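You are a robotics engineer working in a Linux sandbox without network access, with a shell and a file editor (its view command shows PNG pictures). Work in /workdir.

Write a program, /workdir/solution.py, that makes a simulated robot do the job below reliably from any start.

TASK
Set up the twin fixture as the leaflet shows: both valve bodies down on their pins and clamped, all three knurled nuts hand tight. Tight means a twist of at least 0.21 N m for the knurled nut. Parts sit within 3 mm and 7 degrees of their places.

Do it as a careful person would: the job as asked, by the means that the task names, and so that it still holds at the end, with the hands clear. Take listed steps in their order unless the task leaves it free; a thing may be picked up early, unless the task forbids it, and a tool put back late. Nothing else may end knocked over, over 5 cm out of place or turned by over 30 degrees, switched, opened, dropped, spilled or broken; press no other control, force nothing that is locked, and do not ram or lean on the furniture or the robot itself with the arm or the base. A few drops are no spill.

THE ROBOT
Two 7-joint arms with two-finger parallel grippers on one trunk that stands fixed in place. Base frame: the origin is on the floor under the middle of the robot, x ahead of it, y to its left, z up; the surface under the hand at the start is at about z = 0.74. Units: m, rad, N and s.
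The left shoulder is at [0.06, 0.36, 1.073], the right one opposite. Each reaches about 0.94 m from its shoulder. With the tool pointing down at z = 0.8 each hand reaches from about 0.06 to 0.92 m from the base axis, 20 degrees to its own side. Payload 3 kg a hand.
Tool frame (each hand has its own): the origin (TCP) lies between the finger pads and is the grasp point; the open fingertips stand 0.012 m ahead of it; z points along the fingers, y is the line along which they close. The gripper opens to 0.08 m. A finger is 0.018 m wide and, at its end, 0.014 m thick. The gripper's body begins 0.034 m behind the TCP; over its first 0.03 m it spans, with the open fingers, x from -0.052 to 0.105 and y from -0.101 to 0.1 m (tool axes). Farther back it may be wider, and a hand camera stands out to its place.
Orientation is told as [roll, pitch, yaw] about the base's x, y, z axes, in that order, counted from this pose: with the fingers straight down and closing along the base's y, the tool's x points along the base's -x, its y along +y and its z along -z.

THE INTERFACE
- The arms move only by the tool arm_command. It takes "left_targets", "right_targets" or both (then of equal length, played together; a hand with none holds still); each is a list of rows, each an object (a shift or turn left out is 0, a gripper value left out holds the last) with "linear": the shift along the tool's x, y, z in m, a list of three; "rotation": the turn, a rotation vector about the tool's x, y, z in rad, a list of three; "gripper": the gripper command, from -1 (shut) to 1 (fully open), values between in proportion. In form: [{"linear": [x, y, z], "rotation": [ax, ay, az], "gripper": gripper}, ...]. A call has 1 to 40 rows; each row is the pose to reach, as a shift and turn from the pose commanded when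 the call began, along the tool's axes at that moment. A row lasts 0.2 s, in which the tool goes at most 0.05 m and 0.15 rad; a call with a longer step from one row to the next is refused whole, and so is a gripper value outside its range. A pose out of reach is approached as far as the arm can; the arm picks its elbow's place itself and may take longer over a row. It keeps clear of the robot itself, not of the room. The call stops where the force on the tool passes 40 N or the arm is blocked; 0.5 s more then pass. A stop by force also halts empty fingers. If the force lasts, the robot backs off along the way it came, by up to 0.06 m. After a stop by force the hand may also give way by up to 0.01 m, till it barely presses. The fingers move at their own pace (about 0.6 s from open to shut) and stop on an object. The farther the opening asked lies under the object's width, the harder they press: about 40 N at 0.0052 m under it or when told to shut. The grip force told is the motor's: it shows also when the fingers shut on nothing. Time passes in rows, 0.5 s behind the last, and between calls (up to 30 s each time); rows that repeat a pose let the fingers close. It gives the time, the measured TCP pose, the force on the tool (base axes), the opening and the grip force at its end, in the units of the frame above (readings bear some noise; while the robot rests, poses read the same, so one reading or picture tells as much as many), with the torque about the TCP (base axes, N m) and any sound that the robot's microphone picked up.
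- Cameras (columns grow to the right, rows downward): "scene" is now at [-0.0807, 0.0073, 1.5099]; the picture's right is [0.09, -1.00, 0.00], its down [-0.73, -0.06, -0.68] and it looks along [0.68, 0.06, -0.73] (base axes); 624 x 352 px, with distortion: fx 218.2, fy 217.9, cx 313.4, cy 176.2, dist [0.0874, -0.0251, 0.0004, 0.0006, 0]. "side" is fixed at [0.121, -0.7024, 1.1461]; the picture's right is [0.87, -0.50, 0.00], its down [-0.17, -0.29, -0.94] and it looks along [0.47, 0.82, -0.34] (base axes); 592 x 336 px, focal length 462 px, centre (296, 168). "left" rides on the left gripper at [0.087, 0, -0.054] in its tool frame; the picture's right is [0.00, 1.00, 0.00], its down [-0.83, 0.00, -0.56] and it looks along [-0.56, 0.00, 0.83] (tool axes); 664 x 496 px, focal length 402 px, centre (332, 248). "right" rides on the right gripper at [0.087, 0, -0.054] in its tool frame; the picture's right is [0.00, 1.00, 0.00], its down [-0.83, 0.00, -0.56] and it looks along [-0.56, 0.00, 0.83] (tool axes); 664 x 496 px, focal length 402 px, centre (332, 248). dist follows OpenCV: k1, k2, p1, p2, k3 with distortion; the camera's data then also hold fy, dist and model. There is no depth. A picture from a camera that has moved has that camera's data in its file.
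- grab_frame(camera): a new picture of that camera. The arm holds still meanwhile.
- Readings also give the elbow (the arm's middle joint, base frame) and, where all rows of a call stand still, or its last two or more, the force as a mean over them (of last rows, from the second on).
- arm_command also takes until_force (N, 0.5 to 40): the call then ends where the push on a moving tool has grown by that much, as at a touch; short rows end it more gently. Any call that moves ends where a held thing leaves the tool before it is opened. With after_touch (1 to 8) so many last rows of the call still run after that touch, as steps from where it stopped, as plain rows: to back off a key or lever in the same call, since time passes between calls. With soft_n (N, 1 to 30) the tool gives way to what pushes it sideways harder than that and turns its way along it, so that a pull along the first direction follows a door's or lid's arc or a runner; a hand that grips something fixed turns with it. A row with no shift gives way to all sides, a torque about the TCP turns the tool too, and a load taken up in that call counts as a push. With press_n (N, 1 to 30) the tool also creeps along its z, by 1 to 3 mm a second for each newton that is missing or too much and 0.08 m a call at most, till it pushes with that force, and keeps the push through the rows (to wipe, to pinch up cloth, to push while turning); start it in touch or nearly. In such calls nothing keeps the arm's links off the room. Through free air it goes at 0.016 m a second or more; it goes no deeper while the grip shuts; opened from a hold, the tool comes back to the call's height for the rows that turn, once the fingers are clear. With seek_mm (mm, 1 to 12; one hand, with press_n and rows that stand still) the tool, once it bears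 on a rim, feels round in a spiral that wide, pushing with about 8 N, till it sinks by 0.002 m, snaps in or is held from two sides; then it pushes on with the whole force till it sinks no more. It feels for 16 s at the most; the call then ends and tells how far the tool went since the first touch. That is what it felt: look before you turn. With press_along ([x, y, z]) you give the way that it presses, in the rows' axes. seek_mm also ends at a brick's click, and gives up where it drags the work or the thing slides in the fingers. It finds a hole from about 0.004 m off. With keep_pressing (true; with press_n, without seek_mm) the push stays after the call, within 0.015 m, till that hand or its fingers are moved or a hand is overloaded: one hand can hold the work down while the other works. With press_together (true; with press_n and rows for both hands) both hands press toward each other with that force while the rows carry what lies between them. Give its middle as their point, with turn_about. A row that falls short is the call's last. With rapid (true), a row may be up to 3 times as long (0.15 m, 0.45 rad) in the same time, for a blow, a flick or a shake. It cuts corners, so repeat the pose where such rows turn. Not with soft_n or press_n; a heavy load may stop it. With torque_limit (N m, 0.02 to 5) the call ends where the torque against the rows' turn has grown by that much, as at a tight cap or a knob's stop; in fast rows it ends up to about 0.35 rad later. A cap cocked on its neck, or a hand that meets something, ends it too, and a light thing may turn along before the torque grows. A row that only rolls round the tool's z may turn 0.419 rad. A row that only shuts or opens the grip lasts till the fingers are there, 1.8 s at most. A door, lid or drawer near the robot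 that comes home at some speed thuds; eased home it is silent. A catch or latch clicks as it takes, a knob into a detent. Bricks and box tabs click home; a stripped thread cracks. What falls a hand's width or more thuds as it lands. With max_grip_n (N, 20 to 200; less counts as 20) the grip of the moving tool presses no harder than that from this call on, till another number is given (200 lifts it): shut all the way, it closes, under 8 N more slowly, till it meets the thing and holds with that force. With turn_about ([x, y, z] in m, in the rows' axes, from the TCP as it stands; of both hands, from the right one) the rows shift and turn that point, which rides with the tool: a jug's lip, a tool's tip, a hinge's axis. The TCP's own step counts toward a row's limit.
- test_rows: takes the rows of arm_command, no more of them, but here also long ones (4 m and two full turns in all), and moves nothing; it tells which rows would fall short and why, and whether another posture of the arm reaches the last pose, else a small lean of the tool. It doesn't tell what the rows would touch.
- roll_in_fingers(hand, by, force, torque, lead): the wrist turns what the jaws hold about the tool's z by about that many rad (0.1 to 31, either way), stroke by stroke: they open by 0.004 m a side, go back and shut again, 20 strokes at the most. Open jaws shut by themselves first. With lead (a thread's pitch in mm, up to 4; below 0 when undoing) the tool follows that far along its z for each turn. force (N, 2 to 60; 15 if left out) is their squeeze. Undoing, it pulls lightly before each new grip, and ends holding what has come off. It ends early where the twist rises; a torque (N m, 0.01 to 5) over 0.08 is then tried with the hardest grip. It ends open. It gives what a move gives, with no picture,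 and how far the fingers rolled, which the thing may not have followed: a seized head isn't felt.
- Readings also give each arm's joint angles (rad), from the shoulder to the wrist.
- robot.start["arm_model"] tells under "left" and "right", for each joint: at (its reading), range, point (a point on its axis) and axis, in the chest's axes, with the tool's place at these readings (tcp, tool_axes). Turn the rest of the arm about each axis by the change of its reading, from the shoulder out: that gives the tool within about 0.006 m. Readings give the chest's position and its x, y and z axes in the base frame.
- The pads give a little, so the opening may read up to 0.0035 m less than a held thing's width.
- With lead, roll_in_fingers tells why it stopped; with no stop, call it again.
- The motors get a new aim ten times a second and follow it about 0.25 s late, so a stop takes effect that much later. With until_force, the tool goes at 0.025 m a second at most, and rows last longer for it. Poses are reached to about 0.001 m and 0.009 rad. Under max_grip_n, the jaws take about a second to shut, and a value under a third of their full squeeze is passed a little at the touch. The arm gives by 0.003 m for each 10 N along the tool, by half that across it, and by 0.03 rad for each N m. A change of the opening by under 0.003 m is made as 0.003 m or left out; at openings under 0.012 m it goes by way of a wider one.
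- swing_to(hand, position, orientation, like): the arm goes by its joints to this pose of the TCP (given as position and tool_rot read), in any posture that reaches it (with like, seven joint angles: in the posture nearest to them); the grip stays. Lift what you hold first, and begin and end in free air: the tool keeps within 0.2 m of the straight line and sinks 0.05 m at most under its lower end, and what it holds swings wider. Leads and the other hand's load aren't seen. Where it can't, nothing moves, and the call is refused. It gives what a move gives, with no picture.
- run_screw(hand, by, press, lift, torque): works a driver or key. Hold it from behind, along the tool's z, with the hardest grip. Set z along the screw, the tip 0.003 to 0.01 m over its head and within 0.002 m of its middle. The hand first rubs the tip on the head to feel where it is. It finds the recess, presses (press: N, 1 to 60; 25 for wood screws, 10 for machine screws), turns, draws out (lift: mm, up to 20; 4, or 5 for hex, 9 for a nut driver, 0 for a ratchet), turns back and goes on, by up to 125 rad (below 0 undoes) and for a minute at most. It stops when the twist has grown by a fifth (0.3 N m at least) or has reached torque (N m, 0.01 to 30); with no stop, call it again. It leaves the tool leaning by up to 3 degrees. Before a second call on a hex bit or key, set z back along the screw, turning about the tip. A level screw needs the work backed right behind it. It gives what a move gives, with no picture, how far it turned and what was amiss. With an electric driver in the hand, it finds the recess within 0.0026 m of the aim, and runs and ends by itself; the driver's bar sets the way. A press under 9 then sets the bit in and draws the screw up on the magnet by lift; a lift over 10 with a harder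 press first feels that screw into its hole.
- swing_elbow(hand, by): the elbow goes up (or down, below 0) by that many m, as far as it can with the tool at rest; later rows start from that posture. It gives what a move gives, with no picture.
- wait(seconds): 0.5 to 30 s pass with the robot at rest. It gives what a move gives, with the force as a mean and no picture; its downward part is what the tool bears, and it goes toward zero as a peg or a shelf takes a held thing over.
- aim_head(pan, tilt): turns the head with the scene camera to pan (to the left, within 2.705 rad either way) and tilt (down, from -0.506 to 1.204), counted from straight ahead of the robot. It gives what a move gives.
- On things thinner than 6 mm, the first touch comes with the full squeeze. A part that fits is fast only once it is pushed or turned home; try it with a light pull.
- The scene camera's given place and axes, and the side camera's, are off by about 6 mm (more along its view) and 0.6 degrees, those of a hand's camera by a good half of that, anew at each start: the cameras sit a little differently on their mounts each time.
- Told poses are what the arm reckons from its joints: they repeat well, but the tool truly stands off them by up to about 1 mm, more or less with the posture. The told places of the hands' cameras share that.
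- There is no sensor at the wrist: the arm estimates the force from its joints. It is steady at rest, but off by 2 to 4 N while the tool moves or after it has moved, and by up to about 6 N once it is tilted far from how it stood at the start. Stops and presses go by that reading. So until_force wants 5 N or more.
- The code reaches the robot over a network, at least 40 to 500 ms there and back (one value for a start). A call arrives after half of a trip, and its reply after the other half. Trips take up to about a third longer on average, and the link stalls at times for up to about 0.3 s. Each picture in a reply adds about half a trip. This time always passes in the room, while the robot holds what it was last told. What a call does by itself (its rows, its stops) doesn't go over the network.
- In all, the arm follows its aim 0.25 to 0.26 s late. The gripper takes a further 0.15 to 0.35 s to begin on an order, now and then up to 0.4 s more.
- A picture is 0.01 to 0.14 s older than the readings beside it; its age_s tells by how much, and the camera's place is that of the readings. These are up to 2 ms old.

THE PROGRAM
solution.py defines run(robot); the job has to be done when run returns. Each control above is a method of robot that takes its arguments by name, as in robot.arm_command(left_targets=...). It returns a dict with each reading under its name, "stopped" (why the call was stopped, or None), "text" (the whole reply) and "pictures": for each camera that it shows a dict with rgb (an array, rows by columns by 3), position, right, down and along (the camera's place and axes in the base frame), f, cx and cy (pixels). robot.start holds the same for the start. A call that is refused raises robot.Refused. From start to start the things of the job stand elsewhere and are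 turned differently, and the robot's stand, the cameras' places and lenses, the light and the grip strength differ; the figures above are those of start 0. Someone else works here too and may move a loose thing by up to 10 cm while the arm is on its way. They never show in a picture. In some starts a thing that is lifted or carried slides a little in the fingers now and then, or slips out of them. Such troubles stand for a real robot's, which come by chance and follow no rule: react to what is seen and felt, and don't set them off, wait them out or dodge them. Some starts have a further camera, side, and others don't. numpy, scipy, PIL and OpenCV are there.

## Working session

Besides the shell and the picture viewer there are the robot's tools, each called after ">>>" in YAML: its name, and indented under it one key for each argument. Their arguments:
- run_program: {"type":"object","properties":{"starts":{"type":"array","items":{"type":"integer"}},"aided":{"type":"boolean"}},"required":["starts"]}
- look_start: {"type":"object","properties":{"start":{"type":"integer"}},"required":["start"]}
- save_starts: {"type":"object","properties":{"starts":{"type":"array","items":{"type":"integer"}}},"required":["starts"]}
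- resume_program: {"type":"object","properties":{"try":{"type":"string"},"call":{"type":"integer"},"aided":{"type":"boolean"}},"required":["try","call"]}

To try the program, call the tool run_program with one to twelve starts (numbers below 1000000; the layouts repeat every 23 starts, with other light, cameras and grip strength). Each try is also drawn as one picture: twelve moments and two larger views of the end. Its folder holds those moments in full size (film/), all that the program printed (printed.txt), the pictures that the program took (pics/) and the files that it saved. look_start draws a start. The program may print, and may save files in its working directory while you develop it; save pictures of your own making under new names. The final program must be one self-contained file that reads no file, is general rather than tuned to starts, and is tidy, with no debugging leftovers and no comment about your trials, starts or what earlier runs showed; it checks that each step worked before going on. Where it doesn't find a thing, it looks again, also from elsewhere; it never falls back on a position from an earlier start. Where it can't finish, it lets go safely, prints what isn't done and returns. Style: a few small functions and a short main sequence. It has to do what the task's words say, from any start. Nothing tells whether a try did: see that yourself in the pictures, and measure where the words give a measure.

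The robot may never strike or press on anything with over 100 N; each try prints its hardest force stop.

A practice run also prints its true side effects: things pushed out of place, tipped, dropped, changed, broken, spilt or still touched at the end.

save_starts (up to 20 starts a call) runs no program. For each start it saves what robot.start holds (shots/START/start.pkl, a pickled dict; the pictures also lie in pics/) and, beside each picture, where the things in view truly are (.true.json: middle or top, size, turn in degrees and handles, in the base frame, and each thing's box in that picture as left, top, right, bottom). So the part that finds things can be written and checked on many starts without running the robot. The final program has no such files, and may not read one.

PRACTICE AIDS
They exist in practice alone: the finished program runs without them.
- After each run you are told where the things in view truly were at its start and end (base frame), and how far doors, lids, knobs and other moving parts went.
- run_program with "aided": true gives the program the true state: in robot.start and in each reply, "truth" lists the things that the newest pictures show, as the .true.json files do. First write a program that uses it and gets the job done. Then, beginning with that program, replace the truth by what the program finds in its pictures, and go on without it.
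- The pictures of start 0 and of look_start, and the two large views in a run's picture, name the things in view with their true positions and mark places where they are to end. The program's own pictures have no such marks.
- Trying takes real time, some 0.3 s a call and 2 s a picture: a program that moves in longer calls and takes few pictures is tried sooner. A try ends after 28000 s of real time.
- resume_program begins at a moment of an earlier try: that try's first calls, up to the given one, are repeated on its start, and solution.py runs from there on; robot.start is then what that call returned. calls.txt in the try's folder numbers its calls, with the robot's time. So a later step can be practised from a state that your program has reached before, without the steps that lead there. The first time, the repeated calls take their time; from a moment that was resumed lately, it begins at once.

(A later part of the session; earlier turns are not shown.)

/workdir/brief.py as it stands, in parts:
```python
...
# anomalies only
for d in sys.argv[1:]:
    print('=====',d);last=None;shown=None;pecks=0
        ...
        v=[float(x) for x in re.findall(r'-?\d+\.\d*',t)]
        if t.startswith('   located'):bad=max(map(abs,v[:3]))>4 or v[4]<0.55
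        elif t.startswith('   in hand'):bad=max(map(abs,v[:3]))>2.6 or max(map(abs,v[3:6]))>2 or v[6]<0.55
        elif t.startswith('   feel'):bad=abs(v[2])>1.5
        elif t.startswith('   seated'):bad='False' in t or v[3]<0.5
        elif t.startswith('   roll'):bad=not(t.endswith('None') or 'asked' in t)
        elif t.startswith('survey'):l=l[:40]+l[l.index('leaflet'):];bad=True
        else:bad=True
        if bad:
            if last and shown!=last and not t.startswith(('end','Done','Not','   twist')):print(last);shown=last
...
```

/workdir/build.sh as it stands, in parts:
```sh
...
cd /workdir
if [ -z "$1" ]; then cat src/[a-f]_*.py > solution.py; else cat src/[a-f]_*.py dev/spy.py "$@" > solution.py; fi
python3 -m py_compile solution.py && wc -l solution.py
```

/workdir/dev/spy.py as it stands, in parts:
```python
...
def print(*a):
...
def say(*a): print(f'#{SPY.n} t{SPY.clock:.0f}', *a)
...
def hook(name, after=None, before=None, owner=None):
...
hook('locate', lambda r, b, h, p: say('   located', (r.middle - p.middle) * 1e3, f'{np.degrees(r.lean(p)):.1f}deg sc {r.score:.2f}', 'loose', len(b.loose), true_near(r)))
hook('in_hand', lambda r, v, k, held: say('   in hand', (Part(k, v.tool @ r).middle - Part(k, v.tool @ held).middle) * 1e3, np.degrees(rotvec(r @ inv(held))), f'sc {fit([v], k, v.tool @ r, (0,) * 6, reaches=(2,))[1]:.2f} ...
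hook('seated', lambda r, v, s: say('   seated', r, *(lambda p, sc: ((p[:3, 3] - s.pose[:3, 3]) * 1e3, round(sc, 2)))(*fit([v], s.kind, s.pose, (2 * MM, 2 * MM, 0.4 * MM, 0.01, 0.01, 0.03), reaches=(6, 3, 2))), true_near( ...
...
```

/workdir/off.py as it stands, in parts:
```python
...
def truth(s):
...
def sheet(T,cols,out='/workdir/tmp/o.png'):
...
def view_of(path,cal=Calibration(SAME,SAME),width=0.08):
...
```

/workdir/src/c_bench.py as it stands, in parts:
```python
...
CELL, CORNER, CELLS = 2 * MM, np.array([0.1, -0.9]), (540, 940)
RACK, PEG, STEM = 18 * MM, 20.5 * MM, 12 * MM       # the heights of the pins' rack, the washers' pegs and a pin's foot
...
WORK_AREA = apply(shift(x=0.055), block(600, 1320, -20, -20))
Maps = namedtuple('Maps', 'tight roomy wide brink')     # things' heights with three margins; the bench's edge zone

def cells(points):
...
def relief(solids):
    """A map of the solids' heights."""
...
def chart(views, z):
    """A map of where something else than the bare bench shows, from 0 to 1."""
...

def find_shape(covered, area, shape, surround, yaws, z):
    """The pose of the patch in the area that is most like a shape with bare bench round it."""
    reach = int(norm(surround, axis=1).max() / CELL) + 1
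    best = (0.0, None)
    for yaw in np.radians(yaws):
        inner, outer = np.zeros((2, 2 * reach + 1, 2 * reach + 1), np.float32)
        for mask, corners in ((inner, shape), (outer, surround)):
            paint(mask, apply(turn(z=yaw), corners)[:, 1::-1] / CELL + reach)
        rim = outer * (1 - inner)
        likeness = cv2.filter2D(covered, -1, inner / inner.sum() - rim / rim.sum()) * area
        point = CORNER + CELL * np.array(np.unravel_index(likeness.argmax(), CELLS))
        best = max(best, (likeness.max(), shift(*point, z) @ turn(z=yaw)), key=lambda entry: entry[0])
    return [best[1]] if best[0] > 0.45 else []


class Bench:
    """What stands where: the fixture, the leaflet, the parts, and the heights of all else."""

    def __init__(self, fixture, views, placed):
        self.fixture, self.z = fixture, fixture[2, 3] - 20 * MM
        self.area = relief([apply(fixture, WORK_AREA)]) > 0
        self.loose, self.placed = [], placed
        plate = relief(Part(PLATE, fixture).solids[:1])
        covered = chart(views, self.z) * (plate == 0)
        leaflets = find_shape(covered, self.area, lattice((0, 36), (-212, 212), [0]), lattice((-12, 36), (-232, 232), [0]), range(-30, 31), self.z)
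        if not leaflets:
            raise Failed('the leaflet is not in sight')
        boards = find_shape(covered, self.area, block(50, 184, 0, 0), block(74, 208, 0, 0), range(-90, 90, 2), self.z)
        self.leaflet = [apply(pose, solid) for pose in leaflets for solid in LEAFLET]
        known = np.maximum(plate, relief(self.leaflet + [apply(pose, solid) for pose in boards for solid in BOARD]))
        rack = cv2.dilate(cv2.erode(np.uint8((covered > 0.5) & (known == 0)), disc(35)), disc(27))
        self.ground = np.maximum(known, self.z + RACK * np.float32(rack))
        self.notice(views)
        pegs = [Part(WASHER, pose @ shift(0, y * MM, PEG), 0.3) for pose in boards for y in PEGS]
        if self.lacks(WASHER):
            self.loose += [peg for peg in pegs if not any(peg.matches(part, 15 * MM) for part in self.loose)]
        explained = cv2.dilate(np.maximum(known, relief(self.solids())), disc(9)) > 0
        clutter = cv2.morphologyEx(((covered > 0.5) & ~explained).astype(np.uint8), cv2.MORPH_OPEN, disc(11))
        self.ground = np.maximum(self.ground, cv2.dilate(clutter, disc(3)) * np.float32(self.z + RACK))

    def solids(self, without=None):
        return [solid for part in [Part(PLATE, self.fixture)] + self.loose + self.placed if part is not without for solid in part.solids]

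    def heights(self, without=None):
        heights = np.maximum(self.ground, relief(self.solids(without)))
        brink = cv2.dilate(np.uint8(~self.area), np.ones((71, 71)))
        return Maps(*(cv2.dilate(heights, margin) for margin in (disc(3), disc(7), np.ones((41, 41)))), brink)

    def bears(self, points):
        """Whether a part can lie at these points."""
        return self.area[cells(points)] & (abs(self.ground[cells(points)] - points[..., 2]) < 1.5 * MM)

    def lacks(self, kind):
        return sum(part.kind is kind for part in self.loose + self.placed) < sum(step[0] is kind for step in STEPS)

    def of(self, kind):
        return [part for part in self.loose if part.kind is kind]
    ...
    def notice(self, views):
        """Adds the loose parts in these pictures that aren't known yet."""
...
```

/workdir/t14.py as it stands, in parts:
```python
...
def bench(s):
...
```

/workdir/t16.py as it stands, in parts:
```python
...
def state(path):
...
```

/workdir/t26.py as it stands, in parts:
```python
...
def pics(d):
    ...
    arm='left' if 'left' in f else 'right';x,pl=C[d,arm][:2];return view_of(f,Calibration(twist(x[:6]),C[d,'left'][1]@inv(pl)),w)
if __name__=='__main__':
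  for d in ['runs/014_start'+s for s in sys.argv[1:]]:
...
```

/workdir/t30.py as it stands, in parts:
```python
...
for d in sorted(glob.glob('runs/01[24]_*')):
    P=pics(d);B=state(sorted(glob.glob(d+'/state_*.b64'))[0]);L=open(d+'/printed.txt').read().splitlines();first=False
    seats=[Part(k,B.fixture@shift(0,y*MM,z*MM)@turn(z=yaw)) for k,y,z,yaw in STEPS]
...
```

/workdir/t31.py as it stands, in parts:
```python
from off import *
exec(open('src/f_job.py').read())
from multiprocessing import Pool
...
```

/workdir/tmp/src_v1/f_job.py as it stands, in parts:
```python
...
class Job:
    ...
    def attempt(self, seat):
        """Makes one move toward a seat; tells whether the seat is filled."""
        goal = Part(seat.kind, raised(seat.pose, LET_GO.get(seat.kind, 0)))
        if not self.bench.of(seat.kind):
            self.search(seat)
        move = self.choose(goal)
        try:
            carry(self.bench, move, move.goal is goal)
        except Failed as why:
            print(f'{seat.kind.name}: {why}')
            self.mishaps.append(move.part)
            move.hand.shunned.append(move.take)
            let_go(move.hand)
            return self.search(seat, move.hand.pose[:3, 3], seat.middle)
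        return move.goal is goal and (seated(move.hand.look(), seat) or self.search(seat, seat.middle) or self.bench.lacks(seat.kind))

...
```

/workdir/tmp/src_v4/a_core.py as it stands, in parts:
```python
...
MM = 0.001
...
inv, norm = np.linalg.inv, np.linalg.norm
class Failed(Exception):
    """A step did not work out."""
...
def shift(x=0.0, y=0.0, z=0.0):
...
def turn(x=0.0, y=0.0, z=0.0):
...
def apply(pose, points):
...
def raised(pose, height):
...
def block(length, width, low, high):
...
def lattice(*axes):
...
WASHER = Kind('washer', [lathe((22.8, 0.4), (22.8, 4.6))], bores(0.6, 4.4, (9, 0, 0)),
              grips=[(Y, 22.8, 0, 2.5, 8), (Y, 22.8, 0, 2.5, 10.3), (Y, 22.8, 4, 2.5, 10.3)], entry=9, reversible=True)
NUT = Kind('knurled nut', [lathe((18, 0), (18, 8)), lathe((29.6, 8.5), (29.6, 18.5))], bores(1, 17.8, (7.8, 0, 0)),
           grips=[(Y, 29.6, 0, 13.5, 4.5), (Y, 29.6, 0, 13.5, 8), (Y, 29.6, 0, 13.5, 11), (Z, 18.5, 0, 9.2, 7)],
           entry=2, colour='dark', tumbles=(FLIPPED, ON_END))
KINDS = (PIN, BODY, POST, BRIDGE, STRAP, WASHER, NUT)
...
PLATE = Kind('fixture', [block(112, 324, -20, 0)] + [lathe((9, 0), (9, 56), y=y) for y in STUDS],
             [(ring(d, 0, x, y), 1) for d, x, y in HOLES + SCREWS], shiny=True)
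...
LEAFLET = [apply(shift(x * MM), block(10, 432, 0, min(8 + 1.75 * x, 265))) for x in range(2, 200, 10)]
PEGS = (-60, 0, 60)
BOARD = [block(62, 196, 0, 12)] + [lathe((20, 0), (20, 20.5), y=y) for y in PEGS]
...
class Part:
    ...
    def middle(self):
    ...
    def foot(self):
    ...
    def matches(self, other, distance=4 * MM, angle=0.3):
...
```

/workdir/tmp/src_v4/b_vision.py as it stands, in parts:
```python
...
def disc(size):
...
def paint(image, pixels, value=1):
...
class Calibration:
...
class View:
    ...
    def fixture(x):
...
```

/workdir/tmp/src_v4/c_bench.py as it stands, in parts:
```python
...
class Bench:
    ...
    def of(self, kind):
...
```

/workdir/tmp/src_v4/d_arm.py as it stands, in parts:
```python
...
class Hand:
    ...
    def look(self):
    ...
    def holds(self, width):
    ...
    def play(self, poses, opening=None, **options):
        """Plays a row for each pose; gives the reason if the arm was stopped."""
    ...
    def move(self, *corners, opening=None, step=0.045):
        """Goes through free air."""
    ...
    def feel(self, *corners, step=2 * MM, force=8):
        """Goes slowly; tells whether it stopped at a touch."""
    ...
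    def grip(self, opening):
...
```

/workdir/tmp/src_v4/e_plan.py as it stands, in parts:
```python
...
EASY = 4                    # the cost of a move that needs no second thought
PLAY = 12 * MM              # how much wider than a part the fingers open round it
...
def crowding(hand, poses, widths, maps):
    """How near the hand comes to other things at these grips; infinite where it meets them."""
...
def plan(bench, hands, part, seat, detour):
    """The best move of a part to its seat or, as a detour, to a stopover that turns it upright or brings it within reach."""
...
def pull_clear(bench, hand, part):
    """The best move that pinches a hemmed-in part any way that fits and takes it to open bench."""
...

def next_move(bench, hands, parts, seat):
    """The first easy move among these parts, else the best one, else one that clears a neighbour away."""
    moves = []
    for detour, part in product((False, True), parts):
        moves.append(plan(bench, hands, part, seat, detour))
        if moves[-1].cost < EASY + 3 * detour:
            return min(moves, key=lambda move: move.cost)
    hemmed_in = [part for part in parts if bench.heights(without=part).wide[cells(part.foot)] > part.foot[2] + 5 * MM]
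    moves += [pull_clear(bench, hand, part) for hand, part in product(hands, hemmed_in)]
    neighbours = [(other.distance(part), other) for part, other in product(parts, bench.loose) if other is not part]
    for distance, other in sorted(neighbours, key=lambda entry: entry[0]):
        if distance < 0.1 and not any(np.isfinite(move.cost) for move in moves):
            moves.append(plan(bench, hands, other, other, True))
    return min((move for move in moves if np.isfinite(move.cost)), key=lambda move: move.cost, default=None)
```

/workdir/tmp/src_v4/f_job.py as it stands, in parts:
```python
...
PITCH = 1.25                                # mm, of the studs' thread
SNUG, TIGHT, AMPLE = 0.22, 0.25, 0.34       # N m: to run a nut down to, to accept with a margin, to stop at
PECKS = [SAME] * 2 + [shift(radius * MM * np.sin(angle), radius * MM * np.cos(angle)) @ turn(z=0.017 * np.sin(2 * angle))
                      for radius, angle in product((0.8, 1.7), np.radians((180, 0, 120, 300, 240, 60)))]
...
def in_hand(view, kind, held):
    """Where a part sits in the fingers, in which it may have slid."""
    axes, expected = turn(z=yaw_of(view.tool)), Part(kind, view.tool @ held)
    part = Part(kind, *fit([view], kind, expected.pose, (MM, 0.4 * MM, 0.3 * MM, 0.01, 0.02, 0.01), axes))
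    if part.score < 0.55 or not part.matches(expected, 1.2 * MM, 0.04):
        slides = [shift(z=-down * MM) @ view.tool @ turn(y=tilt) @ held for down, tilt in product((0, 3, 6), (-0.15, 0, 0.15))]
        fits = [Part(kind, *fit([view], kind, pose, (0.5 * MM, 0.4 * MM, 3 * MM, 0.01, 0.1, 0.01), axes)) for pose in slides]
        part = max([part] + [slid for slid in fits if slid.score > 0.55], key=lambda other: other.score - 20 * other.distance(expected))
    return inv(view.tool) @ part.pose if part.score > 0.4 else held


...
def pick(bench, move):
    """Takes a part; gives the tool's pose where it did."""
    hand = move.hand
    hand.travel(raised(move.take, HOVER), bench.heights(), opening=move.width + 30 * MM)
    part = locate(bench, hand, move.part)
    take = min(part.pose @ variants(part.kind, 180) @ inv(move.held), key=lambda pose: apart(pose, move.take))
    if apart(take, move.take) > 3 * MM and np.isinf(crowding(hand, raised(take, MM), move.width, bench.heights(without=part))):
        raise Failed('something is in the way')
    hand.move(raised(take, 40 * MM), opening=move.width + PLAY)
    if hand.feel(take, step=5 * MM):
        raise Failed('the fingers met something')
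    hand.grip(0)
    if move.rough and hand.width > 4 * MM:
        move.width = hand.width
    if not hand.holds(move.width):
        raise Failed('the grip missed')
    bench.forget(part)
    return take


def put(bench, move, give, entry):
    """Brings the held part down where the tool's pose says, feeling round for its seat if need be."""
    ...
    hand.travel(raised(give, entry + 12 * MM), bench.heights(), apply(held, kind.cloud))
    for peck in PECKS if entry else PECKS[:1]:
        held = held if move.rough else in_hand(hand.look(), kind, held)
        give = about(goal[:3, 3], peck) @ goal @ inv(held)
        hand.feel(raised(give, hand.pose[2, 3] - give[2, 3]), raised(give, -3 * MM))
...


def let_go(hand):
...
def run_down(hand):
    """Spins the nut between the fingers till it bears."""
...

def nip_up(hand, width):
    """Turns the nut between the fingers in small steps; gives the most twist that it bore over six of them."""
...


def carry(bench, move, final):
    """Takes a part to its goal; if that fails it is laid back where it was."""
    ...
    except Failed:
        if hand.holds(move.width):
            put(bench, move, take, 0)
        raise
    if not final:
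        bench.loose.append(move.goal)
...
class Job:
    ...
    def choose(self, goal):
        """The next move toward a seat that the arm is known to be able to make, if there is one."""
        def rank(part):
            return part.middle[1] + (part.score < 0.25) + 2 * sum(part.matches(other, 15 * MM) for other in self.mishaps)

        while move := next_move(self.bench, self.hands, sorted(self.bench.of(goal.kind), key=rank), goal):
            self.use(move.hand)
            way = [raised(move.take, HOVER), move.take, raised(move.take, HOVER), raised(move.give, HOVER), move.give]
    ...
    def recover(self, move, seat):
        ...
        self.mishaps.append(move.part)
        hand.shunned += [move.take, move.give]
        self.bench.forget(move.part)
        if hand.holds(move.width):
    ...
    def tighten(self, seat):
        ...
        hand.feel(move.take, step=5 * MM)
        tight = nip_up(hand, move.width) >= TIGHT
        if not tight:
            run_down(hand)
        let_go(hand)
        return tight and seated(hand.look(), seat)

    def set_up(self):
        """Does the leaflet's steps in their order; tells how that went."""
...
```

```bash
cd /workdir; cat > t33.py <<'E'
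# rebuild the bench from the survey pictures of runs and compare with truth
from t16 import *
from t26 import pics
from multiprocessing import Pool
def survey(d):
    f=sorted(glob.glob(d+'/state_*.b64'))[0];B0=state(f);n=int(f[-8:-4]);P=pics(d)
    ks=[k for k in sorted(P) if k<=n][-16:]
    V=[view_of(P[k],Calibration(*B0.cal['right' in P[k]])) for k in ks]
    return V,B0
def one(d):
    V,B0=survey(d);t0=time.time();B=Bench(B0.fixture,V,[]);s=int(d.split('start')[1]);T=truth(s);o=f'{d[5:]} {time.time()-t0:.0f}s {[len(B.of(k)) for k in KINDS]}'
    for p in B.loose:
        t=min(T,key=lambda t:norm(np.array(t['centre'])-p.middle));e=(np.array(t['centre'])-p.middle)*1e3
        if 3.5<norm(e)<20 or abs(e[2])>2.5 and norm(e)<20 or p.score<0.5:o+=f'\n    {p.kind.name[:6]} sc {p.score:.2f} z {p.middle[2]*1e3:.0f} err {e.round(1)} {t["name"]}'
    m=np.maximum(B.ground,relief(B.solids()));im=cv2.applyColorMap(np.clip(np.sqrt(np.clip(m-B.z,0,1))*900,0,255).astype(np.uint8),cv2.COLORMAP_JET)
    im[abs(B.ground-B.z-RACK)<1e-4]=255
    im=im[::-1,::-1][60:460,120:820].copy();cv2.putText(im,d[5:],(5,390),0,1,(255,255,255),2)
    return o,cv2.resize(im,(490,280),interpolation=cv2.INTER_AREA)[...,::-1]
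if __name__=='__main__':
    R=Pool(2).map(one,sys.argv[1:]);print('\n'.join(r[0] for r in R));sheet([r[1] for r in R],3)
E
time python3 t33.py runs/015_*
```

```text
015_start1 19s [4, 2, 2, 1, 2, 3, 3]
    washer sc 0.26 z 764 err [-1.4  1.4 -0.5] thick washer
015_start11 17s [4, 2, 2, 1, 2, 3, 3]
    washer sc 0.46 z 763 err [ 0.3 -0.3 -0.4] thick washer
    washer sc 0.30 z 763 err [-10.4   3.6  -0.4] thick washer
015_start12 17s [4, 2, 2, 1, 2, 3, 3]
    washer sc 0.30 z 763 err [-4.5  4.3 -0.1] thick washer
015_start13 19s [4, 2, 2, 1, 2, 3, 3]
015_start15 20s [4, 2, 2, 1, 2, 3, 3]
    washer sc 0.46 z 763 err [ 0.   0.3 -0.3] thick washer
015_start18 21s [4, 2, 2, 1, 2, 3, 3]
015_start19 21s [4, 2, 2, 1, 2, 3, 3]
    washer sc 0.48 z 763 err [ 0.6 -1.3 -0. ] thick washer
    strap  sc 0.47 z 746 err [ 0.5 -0.7 -0.2] strap clamp
    strap  sc 0.38 z 746 err [ 1.1 -0.7 -0.2] strap clamp
    washer sc 0.30 z 763 err [-4.  0. -0.] thick washer
    washer sc 0.30 z 763 err [-1.5  0.3 -0. ] thick washer
015_start20 19s [4, 2, 2, 1, 2, 3, 3]
    washer sc 0.35 z 763 err [-1.7 -0.1  0.3] thick washer
    washer sc 0.30 z 763 err [-6.5  0.2  0.3] thick washer
    washer sc 0.30 z 763 err [-6.   1.   0.3] thick washer
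015_start22 21s [4, 2, 2, 1, 2, 3, 3]
    bridge sc 0.80 z 748 err [3.5 2.4 0.5] bridge clamp
    washer sc 0.40 z 762 err [1.4 1.7 1.2] thick washer
015_start3 18s [4, 2, 2, 1, 2, 3, 3]
    locati sc 0.36 z 757 err [-0.   0.9  0.2] locating pin
    washer sc 0.33 z 763 err [3.4 2.4 0.4] thick washer
    washer sc 0.30 z 763 err [-3.   4.   0.4] thick washer
    washer sc 0.30 z 763 err [-4.6  5.3  0.4] thick washer
015_start7 18s [4, 2, 2, 1, 2, 3, 3]
    locati sc 0.47 z 757 err [-1.7 -1.1 -0.2] locating pin
    washer sc 0.30 z 763 err [-4.1  3.   0. ] thick washer
    washer sc 0.30 z 763 err [-5.  3.  0.] thick washer
    washer sc 0.30 z 763 err [-5.9  3.   0. ] thick washer
015_start8 20s [4, 2, 2, 1, 2, 3, 3]
    washer sc 0.48 z 763 err [-0.9  0.7 -0.4] thick washer
    knurle sc 0.46 z 750 err [ 0.6 -0.4 -0.9] knurled nut
    washer sc 0.41 z 763 err [ 0.5  1.  -0.4] thick washer
real	1m59.255s
user	3m53.469s
sys	0m1.443s
```

View /workdir/tmp/o.png

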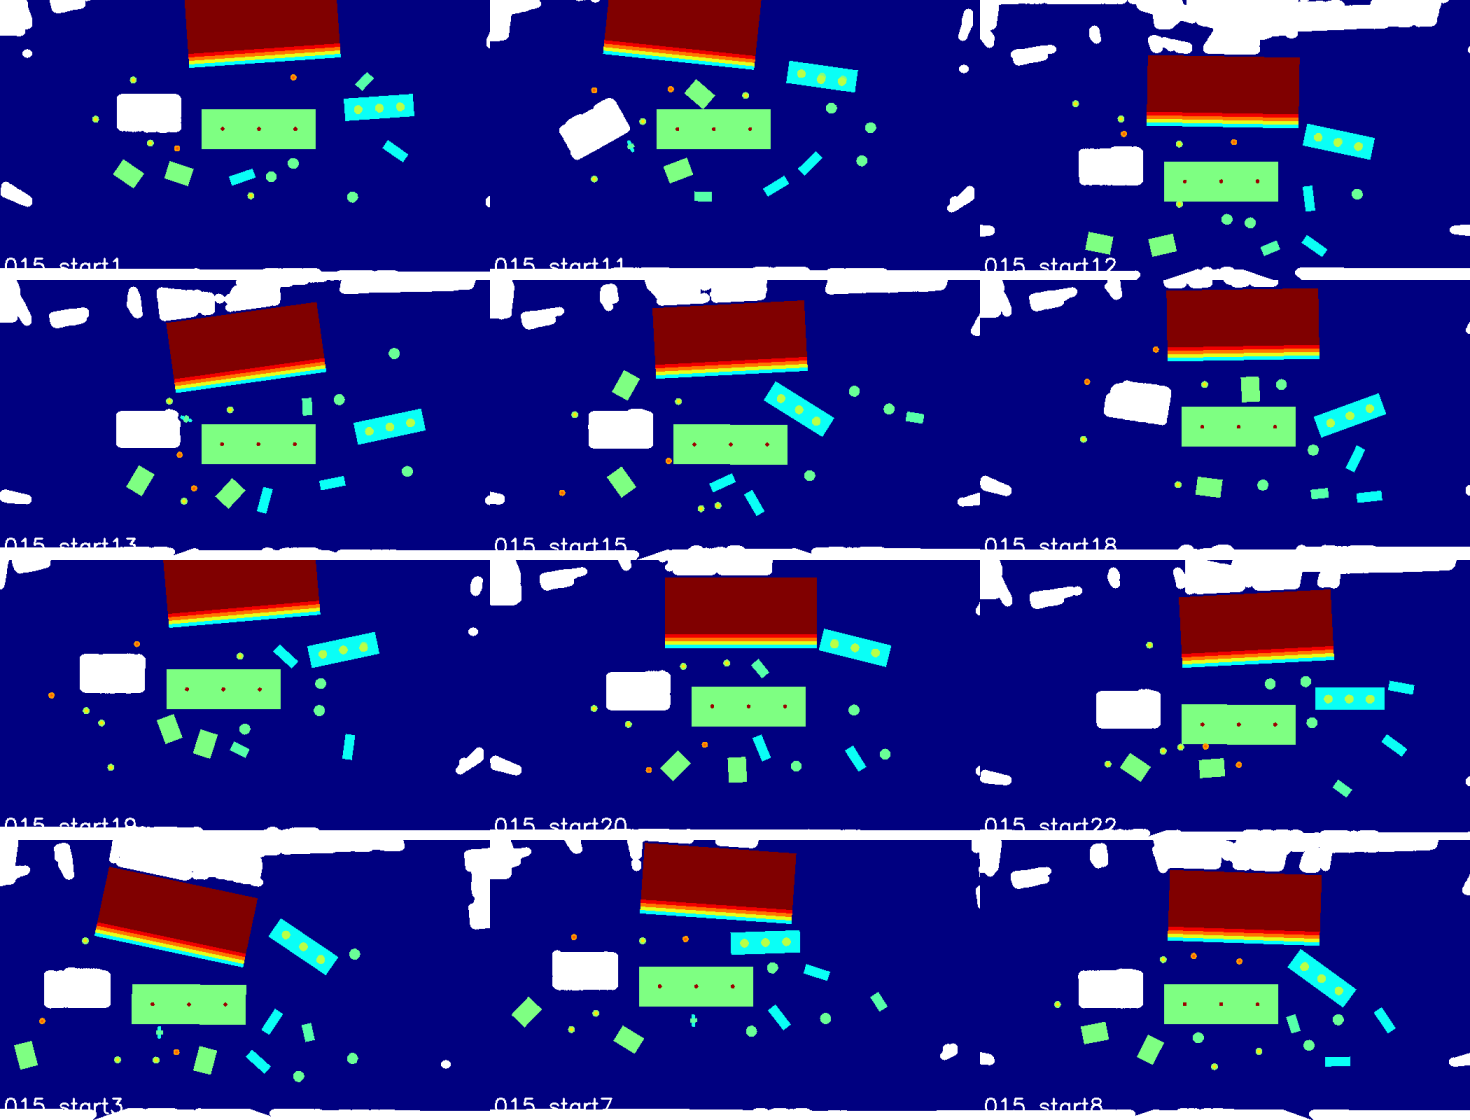

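```bash
cd /workdir; cat > t34.py <<'E'
from t33 import *
def one(d):
    V,B=survey(d);s=int(d.split('start')[1]);W=np.array([t['centre'] for t in truth(s) if 'washer' in t['name']]);o=d[5:]
    plate=relief(Part(PLATE,B.fixture).solids[:1])
    for h in (0,6,9,12):
        c=chart(V,B.z+h*MM)*(plate==0);b=find_shape(c,B.area,block(50,184,0,0),block(74,208,0,0),range(-90,90,2),B.z)
        P=apply(b[0],lattice([0],PEGS,[22.5]));o+=f' | {h}: '+str((norm(P[:,None,:2]-W[:,:2],axis=2).min(0)*1e3).round())
    return o
print('\n'.join(Pool(2).map(one,sys.argv[1:])))
E
time python3 t34.py runs/015_* runs/014_start{0,2,4,5,9,10,14,17,21} 2>&1 | tail -25
```

```text
    result = (True, func(*args, **kwds))
                    ~~~~^^^^^^^^^^^^^^^
    return list(map(*args))
  File "/workdir/t34.py", line 3, in one
    V,B=survey(d);s=int(d.split('start')[1]);W=np.array([t['centre'] for t in truth(s) if 'washer' in t['name']]);o=d[5:]
        ~~~~~~^^^
  File "/workdir/t33.py", line 6, in survey
    f=sorted(glob.glob(d+'/state_*.b64'))[0];B0=state(f);n=int(f[-8:-4]);P=pics(d)
      ~~~~~~~~~~~~~~~~~~~~~~~~~~~~~~~~~~~^^^
IndexError: list index out of range
"""

The above exception was the direct cause of the following exception:

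Traceback (most recent call last):
  File "/workdir/t34.py", line 9, in <module>
    print('\n'.join(Pool(2).map(one,sys.argv[1:])))
                    ~~~~~~~~~~~^^^^^^^^^^^^^^^^^^
IndexError: list index out of range
real	3m22.228s
user	6m31.013s
sys	0m5.639s
```

```bash
cd /workdir; time python3 t34.py runs/015_* 2>&1 | tail -25
```

```text
015_start1 | 0: [4. 4. 4.] | 6: [2. 2. 2.] | 9: [2. 2. 2.] | 12: [0. 0. 0.]
015_start11 | 0: [11.  9.  7.] | 6: [3. 2. 3.] | 9: [1. 1. 2.] | 12: [2. 2. 2.]
015_start12 | 0: [6. 6. 5.] | 6: [2. 1. 1.] | 9: [2. 1. 1.] | 12: [2. 1. 3.]
015_start13 | 0: [2. 2. 2.] | 6: [2. 2. 1.] | 9: [2. 2. 1.] | 12: [2. 2. 1.]
015_start15 | 0: [1. 2. 2.] | 6: [3. 2. 2.] | 9: [3. 2. 2.] | 12: [4. 3. 2.]
015_start18 | 0: [1. 1. 1.] | 6: [2. 2. 3.] | 9: [2. 2. 3.] | 12: [2. 2. 3.]
015_start19 | 0: [2. 4. 5.] | 6: [2. 2. 2.] | 9: [2. 2. 2.] | 12: [3. 3. 3.]
015_start20 | 0: [6. 6. 6.] | 6: [2. 2. 2.] | 9: [1. 1. 1.] | 12: [3. 2. 2.]
015_start22 | 0: [4. 4. 4.] | 6: [3. 3. 3.] | 9: [3. 3. 3.] | 12: [3. 3. 3.]
015_start3 | 0: [7. 5. 3.] | 6: [2. 2. 3.] | 9: [4. 4. 4.] | 12: [4. 4. 4.]
015_start7 | 0: [7. 6. 5.] | 6: [4. 3. 3.] | 9: [2. 1. 1.] | 12: [1. 1. 2.]
015_start8 | 0: [3. 3. 2.] | 6: [2. 2. 2.] | 9: [2. 0. 1.] | 12: [2. 0. 1.]
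real	2m9.173s
user	4m1.296s
sys	0m3.776s
```

```bash
cd /workdir; python3 - <<'E'
def sub(f,a,b):
    s=open(f).read();assert s.count(a)==1,(f,a,s.count(a));open(f,'w').write(s.replace(a,b))
c='src/c_bench.py'
s=open(c).read()
i=s.index("    def __init__(self, fixture, views, placed):");j=s.index("    def solids(self, without=None):")
s=s[:i]+'''    def __init__(self, fixture, views, placed):
        self.fixture, self.z = fixture, fixture[2, 3] - 20 * MM
        self.area = relief([apply(fixture, WORK_AREA)]) > 0
        self.loose, self.placed = [], placed
        plate = relief(Part(PLATE, fixture).solids[:1])
        covered, covered_higher = (chart(views, self.z + up * MM) * (plate == 0) for up in (0, 9))
        leaflets = self.find_shape(covered, *LEAFLET_PATCH)
        if not leaflets:
            raise Failed('the leaflet is not in sight')
        boards = self.find_shape(covered_higher, *BOARD_PATCH)
        self.leaflet = [apply(pose, solid) for pose in leaflets for solid in LEAFLET]
        known = np.maximum(plate, relief(self.leaflet + [apply(pose, solid) for pose in boards for solid in BOARD]))
        unknown = np.uint8((covered > 0.5) & (known == 0))
        rack = cv2.dilate(cv2.erode(unknown, disc(39)), disc(33))
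        self.ground = np.maximum(known, self.z + RACK * np.float32(rack))
        self.notice(views)
        pegs = [Part(WASHER, pose @ shift(0, y * MM, PEG), 0.3) for pose in boards for y in PEGS]
        if self.lacks(WASHER):
            self.loose += [peg for peg in pegs if not any(peg.matches(part, 15 * MM) for part in self.loose)]
        explained = cv2.dilate(np.maximum(known, relief(self.solids())), disc(9)) > 0
        clutter = cv2.morphologyEx(unknown * ~explained, cv2.MORPH_OPEN, disc(11))
        self.ground = np.maximum(self.ground, cv2.dilate(clutter, disc(3)) * np.float32(self.z + RACK))

    def find_shape(self, covered, shape, surround, yaws):
        """The pose of the patch that is most like a shape with bare bench round it, if there is one."""
        reach = int(norm(surround, axis=1).max() / CELL) + 1
        best = (0.0, None)
        for yaw in np.radians(yaws):
            inner, outer = np.zeros((2, 2 * reach + 1, 2 * reach + 1), np.float32)
            for mask, corners in ((inner, shape), (outer, surround)):
                paint(mask, apply(turn(z=yaw), corners)[:, 1::-1] / CELL + reach)
            rim = outer * (1 - inner)
            likeness = cv2.filter2D(covered, -1, inner / inner.sum() - rim / rim.sum()) * self.area
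            point = CORNER + CELL * np.array(np.unravel_index(likeness.argmax(), CELLS))
            best = max(best, (likeness.max(), shift(*point, self.z) @ turn(z=yaw)), key=lambda entry: entry[0])
        return [best[1]] if best[0] > 0.45 else []

'''+s[j:]
i=s.index("def find_shape(covered, area");j=s.index("class Bench:")
s=s[:i]+s[j:]
s=s.replace("""Maps = namedtuple""","""LEAFLET_PATCH = lattice((0, 36), (-212, 212), [0]), lattice((-12, 36), (-232, 232), [0]), range(-30, 31)
BOARD_PATCH = block(50, 184, 0, 0), block(74, 208, 0, 0), range(-90, 90, 2)
Maps = namedtuple""")
open(c,'w').write(s)

f='src/f_job.py'
sub(f,'''    """Where a part sits in the fingers, in which it may have slid."""''','''    """Where a part sits in the fingers, in which it may have slid, and whether it shows there at all."""''')
sub(f,"    return inv(view.tool) @ part.pose if part.score > 0.4 else held\n","    return inv(view.tool) @ part.pose if part.score > 0.4 else held, part.score > 0.3\n")
sub(f,"np.isinf(crowding(hand, raised(take, MM),","np.isinf(crowding(hand, raised(take, 2.5 * MM),")
sub(f,"    if hand.feel(take, step=5 * MM):\n","    if hand.feel(take, step=5 * MM) and not move.rough:\n")
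sub(f,'''    for peck in PECKS if entry else PECKS[:1]:
        held = held if move.rough else in_hand(hand.look(), kind, held)
''','''    for count, peck in enumerate(PECKS if entry else PECKS[:1]):
        held, shows = (held, True) if move.rough else in_hand(hand.look(), kind, held)
        if entry and not shows and (count or kind is NUT):
            raise Failed('it has slid too far in the fingers')
''')
sub(f,'''        if hand.holds(move.width):
            put(bench, move, take, 0)
''','''        if hand.holds(move.width):
            hand.shunned.append(move.give)
            put(bench, move, take, 0)
''')
sub(f,"        hand.shunned += [move.take, move.give]\n","        hand.shunned.append(move.take)\n")
s=open(f).read()
i=s.index("def nip_up(");j=s.index("def carry(")
s=s[:i]+'''def twists(hand, step, count):
    """Rolls the wrist in steps and gives the twist felt after each."""
    for _ in range(count):
        if hand.play([hand.pose @ turn(z=step)]):
            return
        yield hand.torque[2]


def nip_up(hand, width):
    """Turns the nut with the whole grip, stroke by stroke; gives the most twist that it bore over five steps."""
    most = 0.0
    for back in (-0.05, -0.1, -0.1):
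        start = hand.pose
        idle = np.mean([0.0, *twists(hand, back, 8)])
        hand.grip(0)
        felt = [idle] * 4
        for torque in twists(hand, 0.04, 20 * hand.holds(width)):
            felt.append(torque)
            most = max(most, np.mean(felt[-5:]) - idle)
            if most >= AMPLE:
                break
        hand.grip(width + PLAY)
        if most >= AMPLE:
            break
    return most


'''.replace("        start = hand.pose\n","")+s[j:]
s=s.replace("SNUG, TIGHT, AMPLE = 0.22, 0.25, 0.34 ","SNUG, TIGHT, AMPLE = 0.22, 0.26, 0.46 ")
open(f,'w').write(s)
E
sed -n '/^def twists/,/^def carry/p' src/f_job.py
```

```text
def twists(hand, step, count):
    """Rolls the wrist in steps and gives the twist felt after each."""
    for _ in range(count):
        if hand.play([hand.pose @ turn(z=step)]):
            return
        yield hand.torque[2]


def nip_up(hand, width):
    """Turns the nut with the whole grip, stroke by stroke; gives the most twist that it bore over five steps."""
    most = 0.0
    for back in (-0.05, -0.1, -0.1):
        idle = np.mean([0.0, *twists(hand, back, 8)])
        hand.grip(0)
        felt = [idle] * 4
        for torque in twists(hand, 0.04, 20 * hand.holds(width)):
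            felt.append(torque)
            most = max(most, np.mean(felt[-5:]) - idle)
            if most >= AMPLE:
                break
        hand.grip(width + PLAY)
        if most >= AMPLE:
            break
    return most


def carry(bench, move, final):
```

```bash
cd /workdir; python3 - <<'E'
def sub(f,a,b):
    s=open(f).read();assert s.count(a)==1,(f,a,s.count(a));open(f,'w').write(s.replace(a,b))
f='src/f_job.py'
s=open(f).read()
i=s.index("def twists(");j=s.index("def carry(")
s=s[:i]+'''def twist_after(hand, roll):
    """Rolls the wrist a little and gives the twist that it then feels."""
    hand.move(hand.pose @ turn(z=roll))
    return hand.torque[2]


def nip_up(hand, width):
    """Turns the nut with the whole grip, stroke by stroke; gives the most twist that it bore over five steps."""
    most = 0.0
    for back in (-0.05, -0.1, -0.1):
        idle = np.mean([twist_after(hand, back) for _ in range(8)])
        hand.grip(0)
        felt = [0.0] * 4
        while most < AMPLE and len(felt) < 24 and hand.holds(width):
            felt.append(twist_after(hand, 0.04) - idle)
            most = max(most, np.mean(felt[-5:]))
        hand.grip(width + PLAY)
        if most >= AMPLE:
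            break
    return most


'''+s[j:]
open(f,'w').write(s)
sub(f,'''        tight = nip_up(hand, move.width) >= TIGHT
        if not tight:
            run_down(hand)
        let_go(hand)
''','''        try:
            tight = nip_up(hand, move.width) >= TIGHT
            if not tight:
                run_down(hand)
        finally:
            let_go(hand)
''')
sub(f,'''        def rank(part):
            return part.middle[1] + (part.score < 0.25) + 2 * sum(part.matches(other, 15 * MM) for other in self.mishaps)

        while move := next_move(self.bench, self.hands, sorted(self.bench.of(goal.kind), key=rank), goal):
''','''        def troubles(part):
            return sum(part.matches(other, 15 * MM) for other in self.mishaps)

        parts = sorted(self.bench.of(goal.kind), key=lambda part: (troubles(part), part.middle[1]))
        stubborn = [part for part in parts[:1] if troubles(part) % 3 == 2]
        while move := rough_move(self.bench, self.hands, stubborn) or next_move(self.bench, self.hands, parts, goal):
''')
e='src/e_plan.py'
s=open(e).read()
i=s.index("def next_move(")
s=s[:i]+'''def cheapest(moves):
    return min((move for move in moves if move and np.isfinite(move.cost)), key=lambda move: move.cost, default=None)


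def rough_move(bench, hands, parts):
    return cheapest(pull_clear(bench, hand, part) for hand, part in product(hands, parts))


def next_move(bench, hands, parts, seat):
    """The first easy move among these parts, else the best one, else one that clears a neighbour away."""
    moves = []
    for detour, part in product((False, True), parts):
        moves.append(plan(bench, hands, part, seat, detour))
        if moves[-1].cost < EASY + 3 * detour:
            return cheapest(moves)
    hemmed_in = [part for part in parts if bench.heights(without=part).wide[cells(part.foot)] > part.foot[2] + 5 * MM]
    moves.append(rough_move(bench, hands, hemmed_in))
    neighbours = [(other.distance(part), other) for part, other in product(parts, bench.loose) if other is not part]
    for distance, other in sorted(neighbours, key=lambda entry: entry[0]):
        if distance < 0.1 and not cheapest(moves):
            moves.append(plan(bench, hands, other, other, True))
    return cheapest(moves)
'''
open(e,'w').write(s)
d='dev/spy.py'
sub(d,"hook('in_hand', lambda r, v, k, held: say(","hook('in_hand', lambda R, v, k, held: (r := R[0]) is None or say(")
E
./build.sh dev/full.py
sed -i 's/^for d in sys.argv\[1:\]:/for d in sys.argv[1:]:/' brief.py; python3 - <<'E'
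s=open('/workdir/brief.py').read()
s=s.replace("elif t.startswith('   feel'):bad=abs(v[2])>1.5","elif t.startswith('   feel'):bad=v[2]>1.5 or (v[2]<-1.5 and 'washer' not in last)")
s=s.replace("elif t.startswith('   seated'):bad='False' in t or v[3]<0.5","elif t.startswith('   seated'):bad=('False' in t and 'true' in t) or ('True' in t and v[3]<0.5)")
s=s.replace("bad=max(map(abs,v[:3]))>4 or v[4]<0.55","bad=max(map(abs,v[:3]))>5 or v[4]<0.5")
s=s.replace("        else:bad=True\n","        elif t.startswith('   twist'):l=l[:l.index('twist')+10]+f' strokes {l.count(\"|0|\")} '+str(re.findall(r'\\|(\\d\\d)\\|',l)[:1]);bad=True\n        elif t.startswith('   search'):l=l[:l.index('TRUE')][:150];bad=True\n        elif 'STOP [' in t and 'left the tool' in t:l=l[:l.index(']')+1]+' SLIP';bad=True\n        elif 'left the tool' in t:bad=False\n        else:bad=True\n")
s=s.replace("[:420]","[:230]")
open('/workdir/brief.py','w').write(s)
E
python3 brief.py runs/015_start20 | head -40
```

```text
1352 solution.py
===== runs/015_start20
#35 t69 survey [640.7 -0. 759.9 0. leaflet 20 [('loca', 4), ('valv', 2), ('heel', 2), ('brid', 1), ('stra', 2), ('wash', 3), ('knur', 3)]
#109 t267 heel post right c0.4 w16 (0.531,0.125,0.039) y103 p-0 st0.594 w0.2 -> (0.641,-0.134,0.047) y75 p-0 st0.541 w0.2
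#117 t289 feel True [ 0.7 1. 13.1] F [-0.6, 0.8, 1.2]
#120 t293 feel True [ 0.9 0.2 12.1] F [-0.5, 0.2, 1.5]
#179 t446 washer right c0.0 w23 (0.793,-0.362,0.031) y46 p-0 st0.652 w0.0 -> (0.641,-0.104,0.077) y90 p-0 st0.549 w0.4
#181 t453 located [-5.9 0.4 0. ] 0.0deg sc 0.77 loose 6 true [(([-0.6, -0.2, 0.3]), -105.0, 0)]
#191 t473 washer right c0.0 w23 (0.808,-0.304,0.031) y46 p-0 st0.669 w-0.1 -> (0.641,-0.000,0.077) y90 p-0 st0.597 w0.2
#193 t479 located [-5.2 -0.1 0. ] 0.0deg sc 0.81 loose 5 true [(([-0.8, 1.1, 0.3]), -105.0, 0)]
#215 t528 knurled nut right c0.0 w30 (0.504,-0.390,0.018) y45 p-0 st0.373 w0.1 -> (0.641,-0.104,0.093) y75 p-0 st0.548 w0.1
#222 t550 in hand [0. 0. 0.] [0. 0. 0.] sc 0.08 w 28.2 true [(([ -1.9, -5.2, -11.1]), 180.0, 1)]
#223 t553 feel True [ 1.2 0.9 11.8] F [0.2, 1.7, -1.5]
#225 t554 in hand [0. 0. 0.] [0. 0. 0.] sc 0.04 w 28.2 true [(([ -2.1, -4.2, -11.5]), -180.0, 0)]
#226 t557 feel True [ 0.4 -0.3 11.8] F [0.9, 1.2, 0.4]
#228 t558 in hand [0. 0. 0.] [0. 0. 0.] sc 0.05 w 28.2 true [(([ -2.1, -4.4, -11.6]), -180.0, 0)]
#229 t561 feel True [ 1.3 1. 11.8] F [1.2, 1.3, 0.1]
#231 t562 in hand [0. 0. 0.] [0. 0. 0.] sc 0.02 w 28.2 true [(([ -2.5, -5.1, -11.8]), 180.0, 0)]
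#232 t565 feel True [ 0.1 1.8 11.8] F [1.5, 1.3, 0.5]
#234 t566 in hand [0. 0. 0.] [0. 0. 0.] sc 0.04 w 28.2 true [(([ -2. , -5.1, -11.4]), -180.0, 1)]
#235 t569 feel True [ 0.7 1.8 11.8] F [1.2, -0.1, -0.6]
#237 t570 in hand [0. 0. 0.] [0. 0. 0.] sc 0.02 w 28.2 true [(([ -2.6, -5.5, -11.4]), 179.0, 0)]
#238 t573 feel True [ 0.1 0.6 11.9] F [1.3, -0.6, 0.8]
#240 t574 in hand [0. 0. 0.] [0. 0. 0.] sc 0.03 w 28.2 true [(([ -2.4, -5.3, -10.8]), 179.0, 0)]
#241 t577 feel True [ 0.6 0.1 11.8] F [1.5, -0.1, 0.9]
#243 t578 in hand [0. 0. 0.] [0. 0. 0.] sc 0.03 w 28.2 true [(([ -1.8, -5.2, -11.8]), -179.0, 0)]
#244 t581 feel True [ 0.8 0.3 11.9] F [1.7, 1.1, 0.1]
#246 t582 in hand [0. 0. 0.] [0. 0. 0.] sc 0.10 w 28.2 true [(([ -2.4, -5.1, -11.7]), -179.0, 0)]
#247 t586 feel True [ 0.4 0.8 11.7] F [0.8, 0.7, 0.8]
#249 t587 in hand [0. 0. 0.] [0. 0. 0.] sc 0.03 w 28.2 true [(([ -2.6, -5. , -11.5]), 180.0, 1)]
#250 t590 feel True [ 1.3 0.6 11.6] F [1.3, 1.3, 0.4]
#252 t591 in hand [0. 0. 0.] [0. 0. 0.] sc 0.05 w 28.2 true [(([ -2.3, -4.7, -11.5]), 180.0, 0)]
#253 t594 feel True [ 0.6 1.1 11.7] F [0.7, 0.7, 0.4]
#255 t595 in hand [0. 0. 0.] [0. 0. 0.] sc 0.02 w 28.2 true [(([ -1.8, -4.6, -11.8]), 179.0, 0)]
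#256 t598 feel True [ 0.6 0.6 11.7] F [0.5, 0.5, 0.4]
#258 t600 in hand [0. 0. 0.] [0. 0. 0.] sc 0.03 w 28.2 true [(([ -2.1, -5. , -11.6]), 179.0, 0)]
#259 t603 feel True [ 0.7 0.4 11.7] F [-0.1, -0.3, 0.9]
#261 t604 in hand [0. 0. 0.] [0. 0. 0.] sc 0.05 w 28.2 true [(([ -1.9, -4.8, -11.4]), -179.0, 0)]
#262 t607 feel True [ 1.4 0.5 11.7] F [0.7, -0.6, 0.6]
#265 t615 in hand [0. 0. 0.] [0. 0. 0.] sc 0.00 w 27.9 true [(([ -4. , -3.4, -10.7]), 151.0, 0)]
#266 t617 feel True [ 0.9 0.6 11.3] F [-0.6, 0.2, 0.5]
```

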